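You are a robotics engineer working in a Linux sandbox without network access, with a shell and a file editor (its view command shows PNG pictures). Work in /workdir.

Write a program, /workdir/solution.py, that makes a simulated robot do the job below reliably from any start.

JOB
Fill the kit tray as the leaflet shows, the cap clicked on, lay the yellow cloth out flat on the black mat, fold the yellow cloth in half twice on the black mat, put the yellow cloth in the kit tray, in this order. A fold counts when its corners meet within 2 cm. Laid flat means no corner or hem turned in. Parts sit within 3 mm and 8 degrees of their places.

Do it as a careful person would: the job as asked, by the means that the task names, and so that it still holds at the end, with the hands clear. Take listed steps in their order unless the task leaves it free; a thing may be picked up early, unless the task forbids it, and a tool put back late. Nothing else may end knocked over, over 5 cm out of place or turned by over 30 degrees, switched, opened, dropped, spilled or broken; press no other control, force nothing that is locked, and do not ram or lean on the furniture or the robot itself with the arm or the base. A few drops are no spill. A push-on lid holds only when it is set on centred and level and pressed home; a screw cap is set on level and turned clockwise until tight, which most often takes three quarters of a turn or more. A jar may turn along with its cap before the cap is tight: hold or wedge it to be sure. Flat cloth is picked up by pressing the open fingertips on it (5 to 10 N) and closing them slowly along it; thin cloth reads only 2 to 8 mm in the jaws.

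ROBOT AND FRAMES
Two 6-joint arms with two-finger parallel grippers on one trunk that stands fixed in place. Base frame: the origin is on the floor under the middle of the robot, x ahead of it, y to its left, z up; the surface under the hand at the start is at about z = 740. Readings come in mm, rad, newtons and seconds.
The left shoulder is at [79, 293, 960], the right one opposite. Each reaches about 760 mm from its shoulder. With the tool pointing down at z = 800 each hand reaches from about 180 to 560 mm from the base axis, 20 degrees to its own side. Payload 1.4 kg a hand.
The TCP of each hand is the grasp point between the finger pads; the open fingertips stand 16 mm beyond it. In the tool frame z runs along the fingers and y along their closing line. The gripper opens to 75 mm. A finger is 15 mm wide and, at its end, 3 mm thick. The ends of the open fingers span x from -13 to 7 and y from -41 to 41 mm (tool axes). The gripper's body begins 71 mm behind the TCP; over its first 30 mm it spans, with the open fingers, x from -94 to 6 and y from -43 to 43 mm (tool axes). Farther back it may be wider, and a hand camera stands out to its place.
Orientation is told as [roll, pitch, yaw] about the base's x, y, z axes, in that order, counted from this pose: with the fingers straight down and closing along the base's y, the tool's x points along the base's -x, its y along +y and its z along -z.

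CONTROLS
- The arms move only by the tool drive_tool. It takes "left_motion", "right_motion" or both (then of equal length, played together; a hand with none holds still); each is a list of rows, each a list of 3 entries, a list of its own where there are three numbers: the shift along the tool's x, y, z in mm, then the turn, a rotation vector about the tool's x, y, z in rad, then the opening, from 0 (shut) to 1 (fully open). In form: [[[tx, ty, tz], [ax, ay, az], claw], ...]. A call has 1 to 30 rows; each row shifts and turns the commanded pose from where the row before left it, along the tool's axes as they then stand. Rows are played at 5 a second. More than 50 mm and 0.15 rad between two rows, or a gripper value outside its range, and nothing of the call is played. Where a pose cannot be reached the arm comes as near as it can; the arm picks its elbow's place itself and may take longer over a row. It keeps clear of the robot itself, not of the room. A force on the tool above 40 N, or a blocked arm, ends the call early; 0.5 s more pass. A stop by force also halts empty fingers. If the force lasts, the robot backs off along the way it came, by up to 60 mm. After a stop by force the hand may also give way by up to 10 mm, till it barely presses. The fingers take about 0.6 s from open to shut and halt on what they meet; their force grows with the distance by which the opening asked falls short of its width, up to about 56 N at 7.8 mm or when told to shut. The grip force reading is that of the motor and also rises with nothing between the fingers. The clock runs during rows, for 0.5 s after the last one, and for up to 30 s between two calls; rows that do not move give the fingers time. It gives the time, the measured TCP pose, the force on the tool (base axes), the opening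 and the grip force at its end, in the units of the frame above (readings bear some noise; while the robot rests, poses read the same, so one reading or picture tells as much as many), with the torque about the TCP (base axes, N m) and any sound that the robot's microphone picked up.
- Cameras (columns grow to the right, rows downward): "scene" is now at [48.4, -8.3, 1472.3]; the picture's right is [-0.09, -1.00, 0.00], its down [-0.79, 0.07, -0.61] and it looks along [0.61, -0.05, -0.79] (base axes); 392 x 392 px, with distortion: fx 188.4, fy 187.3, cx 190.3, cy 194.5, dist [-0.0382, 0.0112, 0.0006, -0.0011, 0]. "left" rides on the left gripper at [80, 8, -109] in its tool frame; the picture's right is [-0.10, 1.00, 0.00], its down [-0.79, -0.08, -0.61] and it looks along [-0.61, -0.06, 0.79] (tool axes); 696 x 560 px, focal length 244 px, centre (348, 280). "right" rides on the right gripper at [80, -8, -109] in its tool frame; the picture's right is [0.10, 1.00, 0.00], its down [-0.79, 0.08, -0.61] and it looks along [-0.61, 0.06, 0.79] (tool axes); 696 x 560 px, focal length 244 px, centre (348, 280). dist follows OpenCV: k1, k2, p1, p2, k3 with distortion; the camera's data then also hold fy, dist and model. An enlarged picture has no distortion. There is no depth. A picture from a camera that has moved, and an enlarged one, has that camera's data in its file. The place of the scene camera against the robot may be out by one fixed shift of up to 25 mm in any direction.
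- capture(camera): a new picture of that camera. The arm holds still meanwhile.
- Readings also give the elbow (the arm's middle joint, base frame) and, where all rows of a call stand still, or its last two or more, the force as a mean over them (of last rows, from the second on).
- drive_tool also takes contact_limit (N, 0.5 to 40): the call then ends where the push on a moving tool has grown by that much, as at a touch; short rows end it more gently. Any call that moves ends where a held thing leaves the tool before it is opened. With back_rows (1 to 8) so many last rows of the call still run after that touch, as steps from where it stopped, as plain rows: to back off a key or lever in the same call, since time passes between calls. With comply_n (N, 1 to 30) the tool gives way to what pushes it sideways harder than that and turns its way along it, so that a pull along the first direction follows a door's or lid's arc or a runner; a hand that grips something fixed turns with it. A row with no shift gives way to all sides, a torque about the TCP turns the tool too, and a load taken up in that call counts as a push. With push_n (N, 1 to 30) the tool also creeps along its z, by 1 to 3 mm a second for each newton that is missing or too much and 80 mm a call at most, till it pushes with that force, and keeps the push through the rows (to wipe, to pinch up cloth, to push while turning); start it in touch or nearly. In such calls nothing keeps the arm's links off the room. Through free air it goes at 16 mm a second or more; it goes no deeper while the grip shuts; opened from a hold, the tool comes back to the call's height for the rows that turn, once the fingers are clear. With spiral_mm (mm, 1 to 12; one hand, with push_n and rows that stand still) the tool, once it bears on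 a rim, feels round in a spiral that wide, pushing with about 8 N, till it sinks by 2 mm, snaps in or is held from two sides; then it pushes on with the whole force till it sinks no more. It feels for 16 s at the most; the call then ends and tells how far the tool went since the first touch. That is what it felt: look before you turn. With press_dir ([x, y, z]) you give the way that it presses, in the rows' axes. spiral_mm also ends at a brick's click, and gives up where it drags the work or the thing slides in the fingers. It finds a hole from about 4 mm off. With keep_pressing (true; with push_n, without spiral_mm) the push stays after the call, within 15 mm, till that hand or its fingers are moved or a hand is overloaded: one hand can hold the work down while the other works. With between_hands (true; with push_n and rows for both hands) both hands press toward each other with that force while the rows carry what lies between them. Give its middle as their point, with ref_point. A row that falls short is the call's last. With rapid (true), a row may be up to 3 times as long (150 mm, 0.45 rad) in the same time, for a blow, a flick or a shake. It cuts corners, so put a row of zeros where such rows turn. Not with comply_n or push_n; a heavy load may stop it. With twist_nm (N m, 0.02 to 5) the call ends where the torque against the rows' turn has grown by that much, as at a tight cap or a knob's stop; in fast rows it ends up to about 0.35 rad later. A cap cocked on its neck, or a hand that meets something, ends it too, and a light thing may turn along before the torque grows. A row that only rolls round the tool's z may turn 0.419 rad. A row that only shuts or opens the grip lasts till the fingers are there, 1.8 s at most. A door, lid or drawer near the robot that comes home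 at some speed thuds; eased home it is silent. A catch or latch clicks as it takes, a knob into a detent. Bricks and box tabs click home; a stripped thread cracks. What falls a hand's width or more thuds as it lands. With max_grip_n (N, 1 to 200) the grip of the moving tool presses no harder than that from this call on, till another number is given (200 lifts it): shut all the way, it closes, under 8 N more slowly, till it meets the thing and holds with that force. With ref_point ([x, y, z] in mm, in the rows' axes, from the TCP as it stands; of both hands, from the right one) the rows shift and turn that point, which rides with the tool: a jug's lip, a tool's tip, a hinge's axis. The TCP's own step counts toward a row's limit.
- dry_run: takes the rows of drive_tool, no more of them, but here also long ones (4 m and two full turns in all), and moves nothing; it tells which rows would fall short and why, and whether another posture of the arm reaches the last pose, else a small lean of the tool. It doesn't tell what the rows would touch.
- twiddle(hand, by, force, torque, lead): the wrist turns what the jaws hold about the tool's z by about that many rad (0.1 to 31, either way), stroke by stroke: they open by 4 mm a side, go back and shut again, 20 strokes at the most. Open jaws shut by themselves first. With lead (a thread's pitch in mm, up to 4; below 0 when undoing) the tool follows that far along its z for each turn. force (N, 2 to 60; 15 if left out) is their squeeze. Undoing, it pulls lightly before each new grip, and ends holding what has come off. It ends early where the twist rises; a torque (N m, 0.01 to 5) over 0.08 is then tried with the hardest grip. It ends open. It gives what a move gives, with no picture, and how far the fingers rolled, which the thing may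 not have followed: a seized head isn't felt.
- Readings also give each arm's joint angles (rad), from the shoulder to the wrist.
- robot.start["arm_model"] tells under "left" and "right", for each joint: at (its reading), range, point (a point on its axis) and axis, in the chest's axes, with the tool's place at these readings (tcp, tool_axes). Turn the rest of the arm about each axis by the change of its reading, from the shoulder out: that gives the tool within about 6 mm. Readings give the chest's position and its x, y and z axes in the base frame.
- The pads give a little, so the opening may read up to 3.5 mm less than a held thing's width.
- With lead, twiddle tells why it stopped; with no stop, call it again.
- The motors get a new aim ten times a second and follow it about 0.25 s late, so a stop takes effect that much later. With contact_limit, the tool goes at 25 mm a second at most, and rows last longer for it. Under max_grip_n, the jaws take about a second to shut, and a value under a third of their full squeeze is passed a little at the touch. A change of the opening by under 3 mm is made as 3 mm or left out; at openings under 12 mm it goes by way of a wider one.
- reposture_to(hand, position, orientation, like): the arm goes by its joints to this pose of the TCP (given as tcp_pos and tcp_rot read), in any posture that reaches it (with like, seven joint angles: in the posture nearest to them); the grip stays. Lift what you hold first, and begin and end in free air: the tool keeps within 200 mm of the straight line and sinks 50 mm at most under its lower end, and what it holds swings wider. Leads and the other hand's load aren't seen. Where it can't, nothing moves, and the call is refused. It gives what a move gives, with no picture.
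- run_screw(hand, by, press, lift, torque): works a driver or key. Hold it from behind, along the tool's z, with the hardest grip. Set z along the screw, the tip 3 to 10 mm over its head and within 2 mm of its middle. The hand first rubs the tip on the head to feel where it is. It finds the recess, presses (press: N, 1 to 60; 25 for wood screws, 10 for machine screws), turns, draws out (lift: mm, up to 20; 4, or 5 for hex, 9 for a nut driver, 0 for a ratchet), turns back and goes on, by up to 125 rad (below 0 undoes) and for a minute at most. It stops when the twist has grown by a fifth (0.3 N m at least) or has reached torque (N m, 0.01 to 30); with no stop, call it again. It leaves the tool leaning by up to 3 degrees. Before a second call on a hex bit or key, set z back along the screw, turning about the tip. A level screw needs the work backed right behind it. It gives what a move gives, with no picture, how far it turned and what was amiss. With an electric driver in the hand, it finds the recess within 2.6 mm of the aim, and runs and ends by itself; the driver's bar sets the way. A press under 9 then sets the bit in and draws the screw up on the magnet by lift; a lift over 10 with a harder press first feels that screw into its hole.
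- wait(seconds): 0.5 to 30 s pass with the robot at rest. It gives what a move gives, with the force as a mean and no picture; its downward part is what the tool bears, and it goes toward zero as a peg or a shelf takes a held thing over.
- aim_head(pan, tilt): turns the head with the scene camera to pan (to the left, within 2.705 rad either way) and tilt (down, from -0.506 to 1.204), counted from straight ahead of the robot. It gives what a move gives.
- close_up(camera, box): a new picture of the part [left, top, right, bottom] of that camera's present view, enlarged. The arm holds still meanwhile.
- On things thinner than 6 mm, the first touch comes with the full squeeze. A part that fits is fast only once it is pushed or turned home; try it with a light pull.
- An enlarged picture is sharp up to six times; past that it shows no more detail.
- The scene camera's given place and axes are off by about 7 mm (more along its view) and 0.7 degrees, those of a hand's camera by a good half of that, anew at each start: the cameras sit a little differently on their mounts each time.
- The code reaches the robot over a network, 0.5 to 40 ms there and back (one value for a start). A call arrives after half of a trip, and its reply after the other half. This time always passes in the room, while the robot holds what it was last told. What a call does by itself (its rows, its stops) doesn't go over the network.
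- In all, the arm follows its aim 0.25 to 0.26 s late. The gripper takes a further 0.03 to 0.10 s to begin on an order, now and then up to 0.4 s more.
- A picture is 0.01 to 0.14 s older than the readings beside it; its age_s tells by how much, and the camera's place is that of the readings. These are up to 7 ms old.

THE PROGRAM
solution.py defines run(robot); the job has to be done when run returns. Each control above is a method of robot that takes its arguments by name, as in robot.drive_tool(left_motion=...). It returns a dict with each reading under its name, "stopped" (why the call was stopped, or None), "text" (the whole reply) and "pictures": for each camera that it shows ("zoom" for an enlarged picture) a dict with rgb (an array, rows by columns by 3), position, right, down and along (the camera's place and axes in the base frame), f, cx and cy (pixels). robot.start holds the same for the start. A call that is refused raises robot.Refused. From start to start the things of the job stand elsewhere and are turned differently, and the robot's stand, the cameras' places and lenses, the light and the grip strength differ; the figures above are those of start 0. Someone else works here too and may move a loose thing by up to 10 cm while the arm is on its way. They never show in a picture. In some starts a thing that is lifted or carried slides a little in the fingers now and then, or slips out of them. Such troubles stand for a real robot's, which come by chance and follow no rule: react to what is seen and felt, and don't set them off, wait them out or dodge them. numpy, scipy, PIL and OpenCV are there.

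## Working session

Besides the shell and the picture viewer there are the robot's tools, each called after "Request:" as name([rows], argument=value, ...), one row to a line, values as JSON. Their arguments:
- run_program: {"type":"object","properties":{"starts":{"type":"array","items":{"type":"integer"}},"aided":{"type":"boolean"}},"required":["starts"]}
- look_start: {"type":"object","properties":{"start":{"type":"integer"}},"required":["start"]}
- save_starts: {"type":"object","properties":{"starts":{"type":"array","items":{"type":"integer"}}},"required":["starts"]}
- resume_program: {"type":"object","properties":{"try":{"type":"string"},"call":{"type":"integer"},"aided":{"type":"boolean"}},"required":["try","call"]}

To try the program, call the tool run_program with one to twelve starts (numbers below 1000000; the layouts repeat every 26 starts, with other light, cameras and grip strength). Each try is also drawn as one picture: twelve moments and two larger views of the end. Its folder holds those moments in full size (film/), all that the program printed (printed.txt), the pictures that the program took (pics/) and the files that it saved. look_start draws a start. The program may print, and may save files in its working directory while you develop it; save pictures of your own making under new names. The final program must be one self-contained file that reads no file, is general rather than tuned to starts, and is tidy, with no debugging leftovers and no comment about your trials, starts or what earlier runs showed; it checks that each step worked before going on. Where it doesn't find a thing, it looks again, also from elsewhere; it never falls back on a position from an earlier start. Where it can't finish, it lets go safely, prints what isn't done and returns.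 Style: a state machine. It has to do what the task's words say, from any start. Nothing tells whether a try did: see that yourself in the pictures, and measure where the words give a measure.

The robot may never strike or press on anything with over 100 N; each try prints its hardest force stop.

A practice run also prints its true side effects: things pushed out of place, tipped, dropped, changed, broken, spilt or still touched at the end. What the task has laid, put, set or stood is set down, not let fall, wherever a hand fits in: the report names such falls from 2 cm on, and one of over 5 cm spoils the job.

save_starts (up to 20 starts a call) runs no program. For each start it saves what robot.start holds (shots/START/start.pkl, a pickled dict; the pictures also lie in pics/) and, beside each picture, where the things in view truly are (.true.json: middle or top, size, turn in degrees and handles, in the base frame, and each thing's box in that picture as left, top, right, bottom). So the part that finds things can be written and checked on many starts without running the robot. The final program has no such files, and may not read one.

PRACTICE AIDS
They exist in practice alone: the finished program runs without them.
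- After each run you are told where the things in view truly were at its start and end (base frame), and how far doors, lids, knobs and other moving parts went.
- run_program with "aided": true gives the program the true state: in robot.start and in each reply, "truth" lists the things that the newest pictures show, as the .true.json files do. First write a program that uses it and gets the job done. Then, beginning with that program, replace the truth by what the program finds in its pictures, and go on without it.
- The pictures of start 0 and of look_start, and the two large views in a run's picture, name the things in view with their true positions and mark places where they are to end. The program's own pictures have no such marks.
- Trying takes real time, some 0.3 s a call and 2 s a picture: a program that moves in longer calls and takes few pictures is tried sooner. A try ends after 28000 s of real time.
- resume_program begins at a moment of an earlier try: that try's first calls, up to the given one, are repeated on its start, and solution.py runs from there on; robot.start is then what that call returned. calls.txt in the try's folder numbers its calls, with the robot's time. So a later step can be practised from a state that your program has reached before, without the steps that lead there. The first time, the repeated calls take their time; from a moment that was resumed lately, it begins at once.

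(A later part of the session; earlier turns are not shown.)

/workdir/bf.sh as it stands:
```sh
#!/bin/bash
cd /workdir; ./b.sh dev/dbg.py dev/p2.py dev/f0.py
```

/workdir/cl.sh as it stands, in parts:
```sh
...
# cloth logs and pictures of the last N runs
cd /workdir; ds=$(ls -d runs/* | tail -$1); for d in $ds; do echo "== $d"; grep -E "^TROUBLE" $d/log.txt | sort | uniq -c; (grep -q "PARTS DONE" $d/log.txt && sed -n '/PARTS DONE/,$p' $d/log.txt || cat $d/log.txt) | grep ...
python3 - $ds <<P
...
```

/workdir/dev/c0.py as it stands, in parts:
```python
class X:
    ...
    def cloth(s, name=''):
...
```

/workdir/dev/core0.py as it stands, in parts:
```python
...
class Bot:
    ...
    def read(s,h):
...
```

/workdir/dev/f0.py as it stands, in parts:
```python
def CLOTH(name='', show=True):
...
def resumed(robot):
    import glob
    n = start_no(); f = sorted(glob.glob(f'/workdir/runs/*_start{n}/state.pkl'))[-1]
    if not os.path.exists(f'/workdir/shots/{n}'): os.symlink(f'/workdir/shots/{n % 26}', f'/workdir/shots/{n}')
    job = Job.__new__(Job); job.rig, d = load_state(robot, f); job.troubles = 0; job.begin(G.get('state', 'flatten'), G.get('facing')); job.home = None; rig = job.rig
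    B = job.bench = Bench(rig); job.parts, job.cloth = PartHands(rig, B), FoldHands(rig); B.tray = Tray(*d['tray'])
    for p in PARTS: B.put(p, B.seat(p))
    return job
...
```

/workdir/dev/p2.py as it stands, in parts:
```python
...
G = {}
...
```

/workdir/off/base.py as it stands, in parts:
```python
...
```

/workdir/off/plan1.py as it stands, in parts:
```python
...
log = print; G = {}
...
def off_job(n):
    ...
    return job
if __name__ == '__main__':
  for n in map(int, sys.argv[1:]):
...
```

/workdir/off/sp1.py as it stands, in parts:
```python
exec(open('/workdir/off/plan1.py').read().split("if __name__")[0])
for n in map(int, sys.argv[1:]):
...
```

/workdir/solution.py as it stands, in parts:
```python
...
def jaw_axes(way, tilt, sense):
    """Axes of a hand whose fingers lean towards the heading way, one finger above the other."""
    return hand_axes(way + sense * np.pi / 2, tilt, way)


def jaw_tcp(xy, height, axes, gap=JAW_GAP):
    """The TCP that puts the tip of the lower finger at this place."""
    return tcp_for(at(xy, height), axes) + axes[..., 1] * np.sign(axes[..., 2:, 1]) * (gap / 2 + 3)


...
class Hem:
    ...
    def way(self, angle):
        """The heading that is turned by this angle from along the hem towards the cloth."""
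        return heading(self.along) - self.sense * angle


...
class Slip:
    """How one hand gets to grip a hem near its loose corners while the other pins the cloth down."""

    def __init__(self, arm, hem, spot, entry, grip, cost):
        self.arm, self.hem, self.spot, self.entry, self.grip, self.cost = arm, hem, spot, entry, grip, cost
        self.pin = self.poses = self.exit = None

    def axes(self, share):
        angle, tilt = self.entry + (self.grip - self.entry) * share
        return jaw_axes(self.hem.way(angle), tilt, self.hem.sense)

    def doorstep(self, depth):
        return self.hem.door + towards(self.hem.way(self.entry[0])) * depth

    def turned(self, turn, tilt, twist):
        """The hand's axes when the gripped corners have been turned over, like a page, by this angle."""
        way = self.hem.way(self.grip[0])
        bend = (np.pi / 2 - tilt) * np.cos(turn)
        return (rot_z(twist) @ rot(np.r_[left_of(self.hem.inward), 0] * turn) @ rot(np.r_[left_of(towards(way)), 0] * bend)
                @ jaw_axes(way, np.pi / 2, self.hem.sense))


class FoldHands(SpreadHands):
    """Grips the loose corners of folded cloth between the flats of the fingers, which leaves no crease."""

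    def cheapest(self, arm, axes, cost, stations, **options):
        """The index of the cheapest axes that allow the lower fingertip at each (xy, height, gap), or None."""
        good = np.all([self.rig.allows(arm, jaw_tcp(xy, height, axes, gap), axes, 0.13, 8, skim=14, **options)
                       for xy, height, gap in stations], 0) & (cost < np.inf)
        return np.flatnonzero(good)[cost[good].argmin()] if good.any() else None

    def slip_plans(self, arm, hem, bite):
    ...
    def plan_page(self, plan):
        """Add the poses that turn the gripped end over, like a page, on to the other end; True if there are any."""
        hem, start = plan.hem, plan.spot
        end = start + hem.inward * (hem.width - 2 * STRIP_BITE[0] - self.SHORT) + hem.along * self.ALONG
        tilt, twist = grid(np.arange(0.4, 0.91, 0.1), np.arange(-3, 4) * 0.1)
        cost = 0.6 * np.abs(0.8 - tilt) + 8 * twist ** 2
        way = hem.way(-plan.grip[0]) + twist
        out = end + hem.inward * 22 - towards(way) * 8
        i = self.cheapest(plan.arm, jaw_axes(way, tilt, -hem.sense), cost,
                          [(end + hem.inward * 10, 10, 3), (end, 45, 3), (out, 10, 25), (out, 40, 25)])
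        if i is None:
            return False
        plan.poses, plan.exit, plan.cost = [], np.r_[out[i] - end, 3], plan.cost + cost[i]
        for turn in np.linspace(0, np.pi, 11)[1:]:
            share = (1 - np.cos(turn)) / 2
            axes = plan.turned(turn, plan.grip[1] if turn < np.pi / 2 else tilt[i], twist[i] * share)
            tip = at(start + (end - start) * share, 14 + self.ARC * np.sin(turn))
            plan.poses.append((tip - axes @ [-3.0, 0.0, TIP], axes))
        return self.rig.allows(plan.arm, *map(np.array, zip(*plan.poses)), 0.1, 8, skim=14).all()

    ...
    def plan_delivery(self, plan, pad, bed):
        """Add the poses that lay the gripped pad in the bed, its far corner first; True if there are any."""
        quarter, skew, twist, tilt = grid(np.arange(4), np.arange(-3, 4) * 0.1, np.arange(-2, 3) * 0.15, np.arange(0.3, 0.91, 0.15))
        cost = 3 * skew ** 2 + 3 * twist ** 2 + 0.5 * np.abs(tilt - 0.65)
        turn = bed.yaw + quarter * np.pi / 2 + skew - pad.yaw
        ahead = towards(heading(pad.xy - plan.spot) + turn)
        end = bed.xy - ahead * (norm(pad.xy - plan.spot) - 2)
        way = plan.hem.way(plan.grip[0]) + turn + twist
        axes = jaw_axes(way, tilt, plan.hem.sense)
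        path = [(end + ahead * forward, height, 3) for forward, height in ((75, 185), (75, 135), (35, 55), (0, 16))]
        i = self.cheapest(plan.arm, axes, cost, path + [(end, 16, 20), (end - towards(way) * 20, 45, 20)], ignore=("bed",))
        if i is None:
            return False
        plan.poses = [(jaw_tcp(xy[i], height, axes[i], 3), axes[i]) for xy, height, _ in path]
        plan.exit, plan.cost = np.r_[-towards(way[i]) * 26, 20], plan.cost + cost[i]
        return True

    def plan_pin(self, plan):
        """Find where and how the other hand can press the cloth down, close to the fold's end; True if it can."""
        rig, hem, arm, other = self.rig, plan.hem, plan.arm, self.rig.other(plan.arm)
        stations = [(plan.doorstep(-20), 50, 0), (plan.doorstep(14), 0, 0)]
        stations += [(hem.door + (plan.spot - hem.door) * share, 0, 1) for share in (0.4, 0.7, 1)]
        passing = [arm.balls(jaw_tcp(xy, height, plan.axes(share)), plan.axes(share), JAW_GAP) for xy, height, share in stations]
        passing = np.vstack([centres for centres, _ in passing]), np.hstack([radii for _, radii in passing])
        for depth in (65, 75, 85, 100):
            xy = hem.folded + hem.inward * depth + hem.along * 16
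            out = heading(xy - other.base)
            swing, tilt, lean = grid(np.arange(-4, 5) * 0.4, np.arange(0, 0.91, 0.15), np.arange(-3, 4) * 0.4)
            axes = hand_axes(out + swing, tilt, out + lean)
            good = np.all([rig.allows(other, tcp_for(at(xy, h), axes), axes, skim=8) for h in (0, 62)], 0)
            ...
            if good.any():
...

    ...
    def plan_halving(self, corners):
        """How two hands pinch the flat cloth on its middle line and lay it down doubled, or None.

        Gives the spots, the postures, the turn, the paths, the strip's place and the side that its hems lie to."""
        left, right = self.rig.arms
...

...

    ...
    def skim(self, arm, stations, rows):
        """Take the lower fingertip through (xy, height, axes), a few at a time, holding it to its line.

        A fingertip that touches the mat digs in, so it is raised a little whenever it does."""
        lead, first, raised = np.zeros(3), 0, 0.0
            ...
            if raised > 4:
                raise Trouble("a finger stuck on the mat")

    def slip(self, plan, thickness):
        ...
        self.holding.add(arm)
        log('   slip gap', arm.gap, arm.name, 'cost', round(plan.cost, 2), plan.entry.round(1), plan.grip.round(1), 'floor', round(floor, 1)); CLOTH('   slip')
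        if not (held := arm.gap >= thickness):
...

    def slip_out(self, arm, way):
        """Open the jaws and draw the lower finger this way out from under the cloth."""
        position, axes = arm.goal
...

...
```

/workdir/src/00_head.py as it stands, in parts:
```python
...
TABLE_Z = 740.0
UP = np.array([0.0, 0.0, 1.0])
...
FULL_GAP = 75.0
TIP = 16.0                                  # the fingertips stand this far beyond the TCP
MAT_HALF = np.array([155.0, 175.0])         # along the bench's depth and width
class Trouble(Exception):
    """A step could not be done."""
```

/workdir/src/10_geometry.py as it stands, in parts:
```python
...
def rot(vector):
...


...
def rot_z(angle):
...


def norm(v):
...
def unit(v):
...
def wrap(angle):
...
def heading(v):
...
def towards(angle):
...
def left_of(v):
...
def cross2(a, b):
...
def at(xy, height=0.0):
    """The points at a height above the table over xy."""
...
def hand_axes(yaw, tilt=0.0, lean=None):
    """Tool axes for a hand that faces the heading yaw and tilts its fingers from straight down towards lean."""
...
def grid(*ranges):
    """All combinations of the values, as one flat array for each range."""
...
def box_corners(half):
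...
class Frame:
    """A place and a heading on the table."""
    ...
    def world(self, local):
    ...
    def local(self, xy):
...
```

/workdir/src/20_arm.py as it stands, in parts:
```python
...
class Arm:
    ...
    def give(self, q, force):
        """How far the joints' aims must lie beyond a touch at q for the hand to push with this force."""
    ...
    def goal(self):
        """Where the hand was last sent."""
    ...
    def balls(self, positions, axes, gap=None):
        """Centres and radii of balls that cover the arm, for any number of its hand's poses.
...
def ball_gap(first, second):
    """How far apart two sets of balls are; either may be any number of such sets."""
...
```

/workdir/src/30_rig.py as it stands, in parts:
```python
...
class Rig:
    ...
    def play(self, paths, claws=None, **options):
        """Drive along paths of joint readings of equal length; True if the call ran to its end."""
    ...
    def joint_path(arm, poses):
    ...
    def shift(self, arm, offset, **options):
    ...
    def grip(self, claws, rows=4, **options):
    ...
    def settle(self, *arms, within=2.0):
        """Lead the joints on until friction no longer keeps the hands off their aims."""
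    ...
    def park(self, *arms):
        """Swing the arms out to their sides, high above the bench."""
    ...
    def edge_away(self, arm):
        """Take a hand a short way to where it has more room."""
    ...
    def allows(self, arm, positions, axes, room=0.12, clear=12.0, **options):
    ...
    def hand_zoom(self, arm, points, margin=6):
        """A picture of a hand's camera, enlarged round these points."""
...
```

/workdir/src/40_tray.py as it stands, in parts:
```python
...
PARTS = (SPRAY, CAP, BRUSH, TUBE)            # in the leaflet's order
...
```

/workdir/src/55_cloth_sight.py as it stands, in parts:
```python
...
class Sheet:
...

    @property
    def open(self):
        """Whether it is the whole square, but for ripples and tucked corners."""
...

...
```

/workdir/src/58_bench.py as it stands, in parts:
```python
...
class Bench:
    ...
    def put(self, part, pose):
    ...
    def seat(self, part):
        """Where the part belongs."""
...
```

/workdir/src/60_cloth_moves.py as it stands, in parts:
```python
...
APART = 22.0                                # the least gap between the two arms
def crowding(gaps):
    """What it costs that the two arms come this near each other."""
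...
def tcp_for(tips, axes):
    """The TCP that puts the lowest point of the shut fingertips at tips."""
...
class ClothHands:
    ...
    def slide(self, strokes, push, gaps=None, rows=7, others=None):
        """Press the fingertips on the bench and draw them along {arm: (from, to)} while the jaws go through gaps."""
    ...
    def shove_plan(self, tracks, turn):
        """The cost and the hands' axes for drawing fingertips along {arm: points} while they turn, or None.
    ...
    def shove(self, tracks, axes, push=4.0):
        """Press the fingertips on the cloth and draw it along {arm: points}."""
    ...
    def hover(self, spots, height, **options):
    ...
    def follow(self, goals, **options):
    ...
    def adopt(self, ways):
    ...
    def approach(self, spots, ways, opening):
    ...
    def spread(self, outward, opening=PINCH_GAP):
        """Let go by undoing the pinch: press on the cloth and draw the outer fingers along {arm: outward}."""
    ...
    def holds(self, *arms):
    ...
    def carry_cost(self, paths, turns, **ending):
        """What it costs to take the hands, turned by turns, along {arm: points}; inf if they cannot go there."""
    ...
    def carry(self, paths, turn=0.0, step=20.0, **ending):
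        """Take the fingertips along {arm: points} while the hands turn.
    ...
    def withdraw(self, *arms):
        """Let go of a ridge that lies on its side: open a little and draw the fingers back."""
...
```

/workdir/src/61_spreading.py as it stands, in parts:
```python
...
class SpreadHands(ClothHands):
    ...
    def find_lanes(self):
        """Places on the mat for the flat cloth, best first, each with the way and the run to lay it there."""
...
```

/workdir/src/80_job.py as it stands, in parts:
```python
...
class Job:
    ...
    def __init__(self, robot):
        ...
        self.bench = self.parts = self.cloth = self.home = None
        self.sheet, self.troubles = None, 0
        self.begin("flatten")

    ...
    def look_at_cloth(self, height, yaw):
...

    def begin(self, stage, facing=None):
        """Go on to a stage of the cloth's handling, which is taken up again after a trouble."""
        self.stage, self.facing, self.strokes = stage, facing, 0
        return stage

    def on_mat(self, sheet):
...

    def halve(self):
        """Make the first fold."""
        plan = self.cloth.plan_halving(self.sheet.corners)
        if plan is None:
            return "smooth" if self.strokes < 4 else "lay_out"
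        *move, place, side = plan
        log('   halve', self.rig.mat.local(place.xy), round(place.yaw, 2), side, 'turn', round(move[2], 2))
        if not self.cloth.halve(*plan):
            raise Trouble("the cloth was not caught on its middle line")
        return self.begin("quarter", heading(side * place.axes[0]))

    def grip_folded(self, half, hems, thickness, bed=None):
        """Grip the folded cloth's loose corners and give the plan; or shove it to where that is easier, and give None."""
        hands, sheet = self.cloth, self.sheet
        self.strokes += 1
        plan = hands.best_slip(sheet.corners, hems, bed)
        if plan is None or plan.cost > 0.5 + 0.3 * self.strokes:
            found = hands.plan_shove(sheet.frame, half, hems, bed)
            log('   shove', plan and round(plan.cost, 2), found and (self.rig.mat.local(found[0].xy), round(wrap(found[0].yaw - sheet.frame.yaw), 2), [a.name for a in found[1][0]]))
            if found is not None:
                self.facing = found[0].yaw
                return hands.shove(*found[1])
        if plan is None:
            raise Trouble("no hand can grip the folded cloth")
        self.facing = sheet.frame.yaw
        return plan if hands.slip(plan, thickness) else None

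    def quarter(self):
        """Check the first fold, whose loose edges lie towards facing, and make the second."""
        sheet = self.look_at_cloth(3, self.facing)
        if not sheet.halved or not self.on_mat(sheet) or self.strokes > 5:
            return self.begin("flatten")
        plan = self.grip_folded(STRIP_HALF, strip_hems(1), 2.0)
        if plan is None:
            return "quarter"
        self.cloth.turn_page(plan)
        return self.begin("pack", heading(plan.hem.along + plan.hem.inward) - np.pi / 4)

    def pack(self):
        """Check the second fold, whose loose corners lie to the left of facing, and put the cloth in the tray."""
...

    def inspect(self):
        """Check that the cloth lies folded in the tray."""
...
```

```bash
cd /workdir; cp -r src src_bak_1300; cat > src/62_folding.py <<'P'


# ---------------------------------------------------------------- folding the cloth and putting it away

JAW_GAP = 28.0
STRIP_HALF = np.array([63.0, 125.0])
PAD_HALF = np.array([63.0, 63.0])
STRIP_BITE = np.array([24.0, 36.0])         # the lower fingertip's aim: in from the hem, back from its loose corners
PAD_BITE = np.array([31.0, 24.0])
RIDGE = 15.0                                # how far a pinched crease lies inside the jaws


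def jaw_axes(way, tilt, sense):
    """Axes of a hand whose fingers lean towards the heading way, one finger above the other."""
    return hand_axes(way + sense * np.pi / 2, tilt, way)


def jaw_tcp(xy, height, axes, gap=JAW_GAP):
    """The TCP that puts the tip of the lower finger at this place."""
    return tcp_for(at(xy, height), axes) + axes[..., 1] * np.sign(axes[..., 2:, 1]) * (gap / 2 + 3)


def jaw_tip(arm):
    position, axes = arm.pose
    return position - jaw_tcp([0, 0], -TABLE_Z, axes, arm.gap)


class Hem:
    """An open edge of folded cloth, between two of its corners: the end of the fold and the loose corners.

    A finger that is under the fold can run along the hem and so get under all layers at the corners."""

    def __init__(self, corners, folded, loose):
        self.folded, self.loose, self.opposite = corners[folded], corners[loose], corners[(2 * loose - folded) % 4]
        self.inward = unit(corners[(2 * folded - loose) % 4] - self.folded + self.opposite - self.loose)
        self.sense = np.sign(cross2(self.inward, self.loose - self.folded))
        self.along = left_of(self.inward) * self.sense
        self.door = self.folded + self.inward * 22

    def spot(self, bite):
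        return self.loose + self.inward * bite[0] - self.along * bite[1]

    def way(self, angle):
        """The heading that is turned by this angle from along the hem towards the cloth."""
        return heading(self.along) - self.sense * angle


class Slip:
    """How one hand gets to grip a hem near its loose corners while the other pins the cloth down."""

    def __init__(self, arm, hem, spot, entry, grip, cost):
        self.arm, self.hem, self.spot, self.entry, self.grip, self.cost = arm, hem, spot, entry, grip, cost
        self.pin = self.poses = self.exit = None

    def axes(self, share):
        angle, tilt = self.entry + (self.grip - self.entry) * share
        return jaw_axes(self.hem.way(angle), tilt, self.hem.sense)

    def doorstep(self, depth):
        return self.hem.door + towards(self.hem.way(self.entry[0])) * depth

    def turned(self, turn, tilt, twist):
        """The hand's axes when the gripped corners have been turned over, like a page, by this angle."""
        way = self.hem.way(self.grip[0])
        bend = (np.pi / 2 - tilt) * np.cos(turn)
        return (rot_z(twist) @ rot(np.r_[left_of(self.hem.inward), 0] * turn) @ rot(np.r_[left_of(towards(way)), 0] * bend)
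                @ jaw_axes(way, np.pi / 2, self.hem.sense))


class FoldHands(SpreadHands):
    """Grips the loose corners of folded cloth between the flats of the fingers, which leaves no crease."""

    SHORT, ALONG, ARC = 6.0, 6.0, 92.0

    def cheapest(self, arm, axes, cost, stations, **options):
        """The index of the cheapest axes that allow the lower fingertip at each (xy, height, gap), or None."""
        good = np.all([self.rig.allows(arm, jaw_tcp(xy, height, axes, gap), axes, 0.13, 8, skim=14, **options)
                       for xy, height, gap in stations], 0) & (cost < np.inf)
        return np.flatnonzero(good)[cost[good].argmin()] if good.any() else None

    def slip_plans(self, arm, hem, bite, depths):
        """Ways for a hand to grip a hem near its loose corners, starting with its fingertip at these depths in the door."""
        angle, tilt = grid(np.arange(0.5, 1.01, 0.1), [0.85, 0.9])
        cost = 3 * (angle - 0.7) ** 2 + 2 * (0.9 - tilt)
        spot = hem.spot(bite)
        i = self.cheapest(arm, jaw_axes(hem.way(angle), tilt, hem.sense), cost,
                          [(hem.door + towards(hem.way(angle)) * depth, height, JAW_GAP) for depth in depths for height in (0, 45)])
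        if i is None:
            return
        entry, entry_cost = np.array([angle[i], tilt[i]]), cost[i]
        angle, tilt = grid(np.arange(0.6, 1.11, 0.1), [0.7, 0.8, 0.9])
        cost = entry_cost + 2 * (angle - 0.8) ** 2 + (0.9 - tilt)
        while (i := self.cheapest(arm, jaw_axes(hem.way(angle), tilt, hem.sense), cost,
                                  [(spot, 0, JAW_GAP), (spot, 5, 3), (spot, 50, 3)])) is not None:
            yield Slip(arm, hem, spot, entry, np.array([angle[i], tilt[i]]), cost[i])
            cost = np.where(angle < angle[i], cost, np.inf)

    def plan_page(self, plan):
        """Add the poses that turn the gripped end over, like a page, on to the other end; True if there are any."""
        hem, start = plan.hem, plan.spot
        end = hem.opposite + hem.along * (self.ALONG - STRIP_BITE[1]) - hem.inward * (STRIP_BITE[0] + self.SHORT)
        tilt, twist = grid(np.arange(0.4, 0.91, 0.1), np.arange(-3, 4) * 0.1)
        cost = 0.6 * np.abs(0.8 - tilt) + 8 * twist ** 2
        way = hem.way(-plan.grip[0]) + twist
        out = end + hem.inward * 22 - towards(way) * 8
        i = self.cheapest(plan.arm, jaw_axes(way, tilt, -hem.sense), cost,
                          [(end + hem.inward * 10, 10, 3), (end, 45, 3), (out, 10, 25), (out, 40, 25)])
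        if i is None:
            return False
        plan.poses, plan.exit, plan.cost = [], np.r_[out[i] - end, 3], plan.cost + cost[i]
        for turn in np.linspace(0, np.pi, 11)[1:]:
            share = (1 - np.cos(turn)) / 2
            axes = plan.turned(turn, plan.grip[1] if turn < np.pi / 2 else tilt[i], twist[i] * share)
            tip = at(start + (end - start) * share, 14 + self.ARC * np.sin(turn))
            plan.poses.append((tip - axes @ [-3.0, 0.0, TIP], axes))
        return self.rig.allows(plan.arm, *map(np.array, zip(*plan.poses)), 0.1, 8, skim=14).all()

    def plan_delivery(self, plan, pad, bed):
        """Add the poses that lay the gripped pad in the bed, its far corner first; True if there are any."""
        quarter, skew, twist, tilt = grid(np.arange(4), np.arange(-3, 4) * 0.1, np.arange(-2, 3) * 0.15, np.arange(0.3, 0.91, 0.15))
        cost = 3 * skew ** 2 + 3 * twist ** 2 + 0.5 * np.abs(tilt - 0.65)
        turn = bed.yaw + quarter * np.pi / 2 + skew - pad.yaw
        ahead = towards(heading(pad.xy - plan.spot) + turn)
        end = bed.xy - ahead * (norm(pad.xy - plan.spot) - 2)
        way = plan.hem.way(plan.grip[0]) + turn + twist
        axes = jaw_axes(way, tilt, plan.hem.sense)
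        path = [(end + ahead * forward, height, 3) for forward, height in ((75, 185), (75, 135), (35, 55), (0, 16))]
        i = self.cheapest(plan.arm, axes, cost, path + [(end, 16, 20), (end - towards(way) * 20, 45, 20)], ignore=("bed",))
        if i is None:
            return False
        plan.poses = [(jaw_tcp(xy[i], height, axes[i], 3), axes[i]) for xy, height, _ in path]
        plan.exit, plan.cost = np.r_[-towards(way[i]) * 26, 20], plan.cost + cost[i]
        return True

    def plan_pin(self, plan):
        """Find where and how the other hand can press the cloth down, close to the fold's end; True if it can."""
        rig, hem, arm, other = self.rig, plan.hem, plan.arm, self.rig.other(plan.arm)
        stations = [(plan.doorstep(-20), 50, 0), (plan.doorstep(14), 0, 0)]
        stations += [(hem.door + (plan.spot - hem.door) * share, 0, 1) for share in (0.4, 0.7, 1)]
        passing = [arm.balls(jaw_tcp(xy, height, plan.axes(share)), plan.axes(share), JAW_GAP) for xy, height, share in stations]
        passing = np.vstack([centres for centres, _ in passing]), np.hstack([radii for _, radii in passing])
        for depth in (70, 80, 90, 100):
            xy = hem.folded + hem.inward * depth + hem.along * 16
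            out = heading(xy - other.base)
            swing, tilt, lean = grid(np.arange(-4, 5) * 0.4, np.arange(0, 0.91, 0.15), np.arange(-3, 4) * 0.4)
            axes = hand_axes(out + swing, tilt, out + lean)
            good = np.all([rig.allows(other, tcp_for(at(xy, h), axes), axes, skim=8) for h in (0, 62)], 0)
            gaps = ball_gap(other.balls(tcp_for(at(xy), axes[good]), axes[good], 0), passing) if good.any() else np.zeros(1)
            if gaps.max() > 12:
                plan.pin = xy, axes[good][((tilt + 0.1 * swing ** 2)[good] + 4 * crowding(gaps + APART - 12)).argmin()]
                plan.cost += (depth - 70) / 60
                return True
        return False

    def best_pinned(self, plans):
        return next((plan for plan in sorted(plans, key=lambda plan: plan.cost)[:4] if self.plan_pin(plan)), None)

    def plan_quartering(self, strip, side):
        """The cheapest second fold for a strip whose loose edges lie to this side of its frame's x, or None."""
        corners, plans = strip.world(box_corners(STRIP_HALF)), []
        for arm, ends in zip(self.rig.arms, ((1, 0), (2, 3))):
            plans += filter(self.plan_page, self.slip_plans(arm, Hem(corners, *ends[::side]), STRIP_BITE, (14,)))
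        return self.best_pinned(plans)

    def plan_packing(self, pad, corners, ends, bed):
        """The cheapest way to grip the pad by the hem with these ends and lay it in the bed, or None."""
        plans = [next(self.slip_plans(arm, Hem(corners, *ends), PAD_BITE, (-20, 14)), None) for arm in self.rig.arms]
        return self.best_pinned([plan for plan in plans if plan and self.plan_delivery(plan, pad, bed)])

    def best_place(self, frame, half, turns, worth, pace):
        """Of the places on the mat for a cloth of this half size, the best as (cost, place, plan), or None.

        worth(place, limit) gives (cost, plan) or None; a shift by pace from frame counts as a cost of 1."""
        mat, places, best = self.rig.mat, [], (3.0, None)
        for x, y, turn in zip(*grid(np.arange(-80, 81, 20), np.arange(-105, 106, 21), turns)):
            place = Frame(mat.world([x, y]), frame.yaw + turn)
            if (np.abs(mat.local(place.world(box_corners(half)))) < MAT_HALF - 5).all():
                places.append(((norm(place.xy - frame.xy) + 100 * abs(turn)) / pace, place))
        for effort, place in sorted(places, key=lambda place: place[0]):
            if effort > best[0] - 0.1:
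                break
            found = worth(place, best[0] - effort)
            if found is not None and effort + found[0] < best[0]:
                best = (effort + found[0], place, found[1])
        return best[1] and best

    def plan_shove(self, pad, ends, bed):
        """The place and the shove that bring the pad to where it can be gripped well, or None."""
        def worth(place, limit):
            plan = self.plan_packing(place, place.world(box_corners(PAD_HALF)), ends, bed)
            if plan is None or 2 * plan.cost > limit:
                return None
            turn = wrap(place.yaw - pad.yaw)
            track = np.linspace(pad.xy, place.xy, int(max(abs(turn) / 0.09, norm(place.xy - pad.xy) / 12)) + 2)
            shoves = [(shove[0], {arm: track}, shove[1]) for arm in self.rig.arms if (shove := self.shove_plan({arm: track}, turn))]
            return (2 * plan.cost, min(shoves, key=lambda shove: shove[0])[1:]) if shoves else None

        return self.best_place(pad, PAD_HALF, np.arange(-12, 13) * 0.25, worth, 400.0)

    def plan_halving(self, corners):
        """How two hands pinch the flat cloth on its middle line and lay it down doubled, or None.

        Gives the spots, the postures, the turn, the paths and the plan for the second fold."""
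        left, right = self.rig.arms
        middles, options = (corners + np.roll(corners, -1, 0)) / 2, []
        for i, side in itertools.product(range(4), (1, -1)):
            line = unit(middles[i] - middles[i - 2])
            spots = {left: middles[i] - line * 18, right: middles[i - 2] + line * 18}
            frame, span = Frame(corners.mean(0), heading(line) - np.pi / 2), norm(spots[left] - spots[right]) / 2 - 1
            pinch = self.plan(spots, dict.fromkeys(spots, left_of(line)))
            if pinch is None:
                continue

            def worth(place, limit):
                fold = self.plan_quartering(place, side)
                if fold is None or fold.cost > limit:
                    return None
                paths = {arm: [at(place.world([side * (back + RIDGE - STRIP_HALF[0]), arm.side * span]), height)
                               for back, height in ((165, 140), (150, 105), (50, 30), (0, 6))] for arm in spots}
                turn = place.yaw - frame.yaw
                return fold.cost + self.carry_cost(paths, turn, trail=fold.hem.along), (spots, pinch[1], turn, paths, fold)

            self.adopt(pinch[1])
            found = self.best_place(frame, STRIP_HALF, np.arange(-6, 7) * 0.2, worth, 600.0)
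            if found is not None:
                options.append((pinch[0] + found[0], found[2]))
        return min(options, key=lambda option: option[0], default=(0, None))[1]

    def halve(self, spots, ways, turn, paths, fold):
        """Make the first fold, and leave one finger under its end; False if the cloth was not caught."""
        rig, arm = self.rig, fold.arm
        self.approach(spots, ways, 44)
        if not self.pinch(spots, 44):
            self.spread({hand: self.axes[hand][:2, 1] for hand in spots}, 20)
            return False
        log('   gaps', rig.left.gap, rig.right.gap)
        self.carry({hand: [self.tip(hand) + UP * 130, path[0]] for hand, path in paths.items()}, turn)
        self.carry({hand: path[1:] for hand, path in paths.items()}, trail=fold.hem.along)
        rig.settle(*spots)
        log('   lean', [(hand.name, (hand.goal[1][:2, 2] @ fold.hem.along).round(2), (hand.goal[1][:2, 2] @ fold.hem.inward).round(2)) for hand in spots]); REL('laid', fold)
        if not self.holds(*spots):
            return False
        tip, axes = jaw_tip(arm), arm.goal[1]
        gaps = np.linspace(3, JAW_GAP, 6)
        rig.play({arm: rig.joint_path(arm, [(jaw_tcp(tip, 4, axes, gap), axes) for gap in gaps])}, {arm: gaps / FULL_GAP})
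        self.holding.discard(arm)
        self.follow({arm: [(jaw_tcp(fold.doorstep(20), 5, fold.axes(0)), fold.axes(0))]}, step=12); REL('swivel', fold)
        self.withdraw(rig.other(arm))
        return True

    def skim(self, arm, stations, rows):
        """Take the lower fingertip through (xy, height, axes), a few at a time, holding it to its line.

        A fingertip that touches the mat digs in, so it is raised a little whenever it does."""
        lead, first, raised = np.zeros(3), 0, 0.0
        while first < len(stations):
            part = stations[first:first + rows]
            path = self.rig.joint_path(arm, [(jaw_tcp(xy, height + raised, axes) + lead, axes) for xy, height, axes in part])
            if self.rig.play({arm: path}, contact_limit=16):
                lead = lead + np.clip(0.6 * (at(part[-1][0], part[-1][1] + raised) - jaw_tip(arm)), -1.5, 1.5)
                first, raised = first + rows, raised + 0.7 * (arm.force[2] > 8)
            else:
                raised += 1.0
                self.rig.shift(arm, UP * 2)
            if raised > 4:
                raise Trouble("a finger stuck on the mat")

    def pin(self, plan):
        other, (spot, axes) = self.rig.other(plan.arm), plan.pin
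        self.approach({other: spot}, {other: (0, axes)}, 0)
        self.hover({other: spot}, 25)
        self.rig.settle(other, within=3)
        self.hover({other: spot}, 4, step=7)
        self.slide({other: (spot, spot)}, 6, rows=2)

    def feel_floor(self, arm, xy, axes):
        """Touch the mat with the lower fingertip; gives the height at which that seems to be."""
        touch = self.rig.joint_path(arm, [(jaw_tcp(xy, 0, axes), axes)])[0]
        self.rig.play({arm: [(arm.aim + touch) / 2, touch] + [touch + arm.give(touch, -UP * 5)] * 2})
        return jaw_tip(arm)[2] - TABLE_Z

    def enter(self, plan):
        """Slip the lower finger under the fold from outside; gives the floor's height."""
        rig, arm, axes = self.rig, plan.arm, plan.axes(0)
        outside, inside = plan.doorstep(-20), plan.doorstep(14)
        above, near = rig.joint_path(arm, [(jaw_tcp(outside, height, axes), axes) for height in (50, 12)])
        rig.swing({arm: above}, claws={arm: JAW_GAP / FULL_GAP})
        rig.play({arm: [(above + near) / 2, near]})
        rig.settle(arm)
        floor = self.feel_floor(arm, outside, axes)
        heights = floor + 2.2 + np.array([2.5, 2, 1, 0.5, 0, 0, 0, 0, 0, 0.5, 1, 1])
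        self.skim(arm, [(xy, height, axes) for xy, height in zip(np.linspace(outside, inside, 12), heights)], 2)
        return floor

    def slip(self, plan, floor, thickness):
        """Run the lower finger along the hem and grip; True if the jaws hold all layers, which are at least this thick."""
        rig, arm, hem, other = self.rig, plan.arm, plan.hem, self.rig.other(plan.arm)
        inside = jaw_tip(arm)[:2]
        drift = hem.inward * ((plan.spot - inside) @ hem.inward)
        self.skim(arm, [(inside + (plan.spot - inside - drift) * share + drift * min(3 * share, 1), floor + 3.5,
                         plan.axes(min(3 * share, 1))) for share in np.linspace(0, 1, 13)[1:]], 4)
        axes, gaps = plan.axes(1), np.r_[np.linspace(JAW_GAP, 3, 6), 3, 3]
        shutting = rig.joint_path(arm, [(jaw_tcp(plan.spot, floor + 4, axes, gap), axes) for gap in gaps])
        rig.play({arm: shutting}, {arm: (gaps - 3) / FULL_GAP})
        self.adopt({arm: (0, axes)})
        self.holding.add(arm)
        log('   slip gap', arm.gap, arm.name, 'cost', round(plan.cost, 2), plan.entry.round(1), plan.grip.round(1), 'floor', round(floor, 1)); REL('slip', plan)
        if not (held := arm.gap >= thickness):
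            self.slip_out(arm, np.r_[-towards(hem.way(plan.grip[0])) * 40, 0])
        self.hover({other: plan.pin[0]}, 6)
        for _ in range(2):
            rig.edge_away(other)
        rig.park(other)
        return held

    def slip_out(self, arm, way):
        """Open the jaws and draw the lower finger this way out from under the cloth."""
        position, axes = arm.goal
        position = position + axes[:, 1] * np.sign(axes[2, 1]) * 8
        self.follow({arm: [(position, axes)]}, claws={arm: 20 / FULL_GAP}, step=4)
        self.holding.discard(arm)
        self.follow({arm: [(position + way, axes)]}, step=8)
        self.rig.play({arm: np.linspace(arm.aim, self.rig.raised(arm, arm.aim, 45), 6)[1:]})

    def quarter(self, plan):
        """With a finger under the strip's end, make the second fold; False if the jaws did not get both layers."""
        self.pin(plan); REL('pinned', plan)
        if not self.slip(plan, self.feel_floor(plan.arm, plan.doorstep(20), plan.axes(0)), 2.0):
            return False
        self.follow({plan.arm: plan.poses})
        self.rig.settle(plan.arm); REL('down', plan)
        self.slip_out(plan.arm, plan.exit); REL('out', plan)
        return True

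    def deliver(self, plan):
        """Grip the pad and lay it in the bed; False if the jaws did not get all layers."""
        rig, arm = self.rig, plan.arm
        self.pin(plan)
        if not self.slip(plan, self.enter(plan), 4.7):
            return False
        rig.shift(arm, UP * 45)
        rig.swing({arm: rig.joint_path(arm, plan.poses[:1])[0]}); CLOTH('   over')
        self.follow({arm: plan.poses[1:]}, step=12)
        rig.settle(arm); CLOTH('   down')
        self.slip_out(arm, plan.exit)
        return True
P
python3 - <<'P'
def sub(f, a, b):
    s = open(f).read(); assert s.count(a) == 1, (f, a, s.count(a)); open(f, 'w').write(s.replace(a, b))
f = 'src/80_job.py'
s = open(f).read(); i = s.index('    def halve(self):'); j = s.index('    def inspect(self):')
s = s[:i] + '''    def halve(self):
        """Make the first fold."""
        plan = self.cloth.plan_halving(self.sheet.corners)
        if plan is None:
            return "smooth" if self.strokes < 4 else "lay_out"
        self.fold = plan[-1]
        log('   halve', self.rig.mat.local(self.fold.hem.loose).round(), self.fold.hem.along.round(2), self.fold.arm.name, 'turn', round(plan[2], 2))
        if not self.cloth.halve(*plan):
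            raise Trouble("the cloth was not held on its middle line")
        return "quarter"

    def quarter(self):
        """Make the second fold."""
        hem = self.fold.hem
        if not self.cloth.quarter(self.fold):
            raise Trouble("the second fold did not take both layers")
        self.facing = heading(hem.along)
        return self.begin("pack")

    def pack(self):
        """Check the folds, and put the cloth in the tray or shove it to where it can be gripped for that."""
        hands, bed, sheet = self.cloth, self.bench.tray.bed, self.look_at_cloth(5, self.facing)
        if not sheet.quartered or not self.on_mat(sheet) or self.strokes > 7:
            return self.begin("flatten")
        self.strokes, self.facing = self.strokes + 1, sheet.frame.yaw
        ends = (0, 3)[::int(self.fold.hem.sense)]
        plan = hands.plan_packing(sheet.frame, sheet.corners, ends, bed)
        if plan is None or plan.cost > 0.5 + 0.3 * self.strokes:
            found = hands.plan_shove(sheet.frame, ends, bed)
            log('   shove', plan and round(plan.cost, 2), found and (round(found[0], 2), self.rig.mat.local(found[1].xy), round(wrap(found[1].yaw - sheet.frame.yaw), 2), [a.name for a in found[2][0]]))
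            if found is not None:
                self.facing = found[1].yaw
                hands.shove(*found[2])
                return "pack"
        if plan is None:
            raise Trouble("no hand can grip the folded cloth")
        return self.begin("inspect") if hands.deliver(plan) else "pack"

''' + s[j:]
s = s.replace('''    def begin(self, stage, facing=None):''', '''    def begin(self, stage):''').replace('self.stage, self.facing, self.strokes = stage, facing, 0', 'self.stage, self.strokes = stage, 0')
s = s.replace('self.sheet, self.troubles = None, 0\n', 'self.sheet = self.fold = self.facing = None\n        self.troubles = 0\n')
open(f, 'w').write(s)
f = 'src/55_cloth_sight.py'
s = open(f).read(); i = s.index('    @property\n    def halved'); j = s.index('    @property\n    def quartered'); open(f, 'w').write(s[:i] + s[j:])
f = 'dev/f0.py'
sub(f, "job.begin(G.get('state', 'flatten'), G.get('facing'));", "job.begin(G.get('state', 'flatten')); job.facing = G.get('facing');")
open(f, 'a').write('''def REL(name, plan):
    C = CLOTH(show=False); h = plan.hem
    if C is None: return
    f = lambda p, o: [int(round(v)) for v in ((p[:2] - o) @ h.inward, (p[:2] - o) @ h.along, p[2] - 740)]
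    if name in ('laid', 'slip') and G.get('plan') is not plan: G['plan'] = plan; G['order'] = np.argsort(norm(C[:, :2] - h.loose))
    C = C[G['order']]; o = h.opposite if name in ('down', 'out') else h.loose; tip = jaw_tip(plan.arm)
    log('   ', name, 'near', f(C[0], o), f(C[1], o), 'far', f(C[2], h.opposite), f(C[3], h.opposite), 'tip', f(tip, o), 'max', round(max(norm(a - b) for a in C for b in C)))
    if G.get('film2'): FILM2(name, plan)
def FILM2(name, plan):
    rig = G['job'].rig; v = rig.hand_zoom(plan.arm, np.vstack([at(jaw_tip(plan.arm)[:2] + box_corners([45, 45]), h) for h in (0, 30)])); G['k'] = G.get('k', 0) + 1
    cv2.imwrite(f"s{G.get('n', 0):02d}z{G['k']:02d}_{name}.png", v.rgb[..., ::-1].astype(np.uint8))
''')
P
cat > off/fold_map.py <<'P'
exec(open('/workdir/off/plan1.py').read().split("if __name__")[0])
def cloth_job(n):
    job = off_job(n); B = job.bench
    for p in PARTS: B.put(p, B.seat(p))
    job.cloth = FoldHands(job.rig); return job
if __name__ == '__main__':
  for n in map(int, sys.argv[1:]):
    job = cloth_job(n); H, rig = job.cloth, job.rig; mat = rig.mat; t0 = time.time(); L = H.find_lanes(); t1 = time.time(); place = L[0][0]
    plan = H.plan_halving(place.world(box_corners([126, 126]))); t2 = time.time()
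    out = [n, 'lanes', len(L), mat.local(place.xy).round(), round(place.yaw, 2), L[0][1:3], round(L[0][3], 2)]
    if plan:
        f = plan[-1]; h = f.hem; pad = Frame(h.opposite - (h.along + h.inward) * 63, heading(h.along)); ends = (0, 3)[::int(h.sense)]
        out += ['turn', round(plan[2], 1), f.arm.name, 'c', round(f.cost, 2), 'pad', mat.local(pad.xy).round(), round(pad.yaw, 2)]
        C = pad.world(box_corners(PAD_HALF)); assert norm(C[ends[1]] - h.opposite) < 1
        p = H.plan_packing(pad, C, ends, job.bench.tray.bed); s = H.plan_shove(pad, ends, job.bench.tray.bed)
        out += ['pack', p and round(p.cost, 2), 'shove', s and (round(s[0], 2), mat.local(s[1].xy).round(), round(wrap(s[1].yaw - pad.yaw), 2))]
    print(*out, 't', round(t1 - t0), round(t2 - t1), round(time.time() - t2))
P
(python3 off/fold_map.py 0 1 4 7 8 15 17 19 & python3 off/fold_map.py 20 23 3 13 16 24 25; wait) | sed 's/, /,/g; s/np.float64//g; s/array//g'
```

```text
20 lanes 76 [0. 0.] 0.0 (1,330) 0.42 turn 0.2 right c 0.02 pad [-12.  61.] 0.2 pack None shove ((0.9),([-20., 42.]),2.75) t 11 16 15
23 lanes 45 [-20.  38.] 0.0 (1,330) 0.62 turn 0.0 right c 0.02 pad [-20. 104.] -0.0 pack None shove ((0.31),([-20., 84.]),-0.5) t 5 18 1
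3 lanes 29 [0. 0.] 0.79 (-1,280) 0.53 turn 0.0 right c 0.0 pad [-42. 105.] 0.79 pack None shove ((0.41),([-40., 63.]),-1.0) t 4 7 1
13 lanes 59 [0. 0.] 0.79 (-1,280) 0.56 turn 0.0 right c 0.0 pad [-42. 105.] 0.79 pack None shove ((0.52),([-40., 63.]),-1.0) t 8 16 2
16 lanes 16 [20. 38.] 0.79 (-1,330) 0.89 turn -0.4 right c 0.0 pad [-57.  87.] 0.39 pack None shove ((0.3),([-60., 63.]),-0.5) t 3 5 0
24 lanes 58 [20. 38.] 0.79 (1,330) 0.49 turn 0.0 right c 0.0 pad [-42.  84.] 0.79 pack None shove ((0.42),([-40., 84.]),-1.25) t 7 10 1
25 lanes 3 [ 60. -38.] 0.79 (-1,330) 2.03 turn -0.4 right c 0.0 pad [-57.  66.] 0.39 pack None shove None t 1 6 12
0 lanes 72 [20. 20.] 0.0 (1,330) 0.53 turn 0.2 right c 0.0 pad [ 8. 82.] 0.2 pack None shove ((0.29),([ 0.,84.]),-0.5) t 12 18 1
1 lanes 80 [0. 0.] 0.0 (-1,330) 0.46 turn 0.0 left c 0.28 pad [ 40. -41.] 0.0 pack None shove ((0.55),([ 40.,-42.]),0.5) t 10 14 14
4 lanes 77 [  0. -20.] 0.0 (1,330) 0.48 turn 0.0 left c 0.02 pad [  0. -62.] 0.0 pack None shove ((0.37),([  0.,-63.]),0.5) t 10 14 4
7 lanes 59 [0. 0.] 0.0 (-1,330) 0.59 turn 0.0 right c 0.0 pad [60. 62.] -0.0 pack None shove ((0.18),([60.,63.]),-0.5) t 9 11 0
8 lanes 36 [-20.  38.] 0.0 (-1,330) 0.8 turn 0.0 right c 0.0 pad [ 0. 62.] -0.0 pack None shove ((0.18),([ 0.,63.]),-0.5) t 6 13 0
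15 lanes 79 [0. 0.] 0.0 (-1,330) 0.48 turn 0.0 right c 0.08 pad [40. 62.] -0.0 pack None shove ((0.23),([40.,63.]),-0.5) t 11 13 1
17 lanes 50 [  0. -38.] 0.0 (-1,330) 0.68 turn 0.2 left c 0.08 pad [ 72. -82.] 0.2 pack None shove ((0.19),([ 40.,-84.]),0.25) t 8 9 0
19 lanes 59 [0. 0.] 0.79 (-1,280) 0.57 turn 0.0 right c 0.0 pad [-42. 105.] 0.79 pack None shove ((0.52),([-40., 63.]),-1.0) t 7 15 2
```

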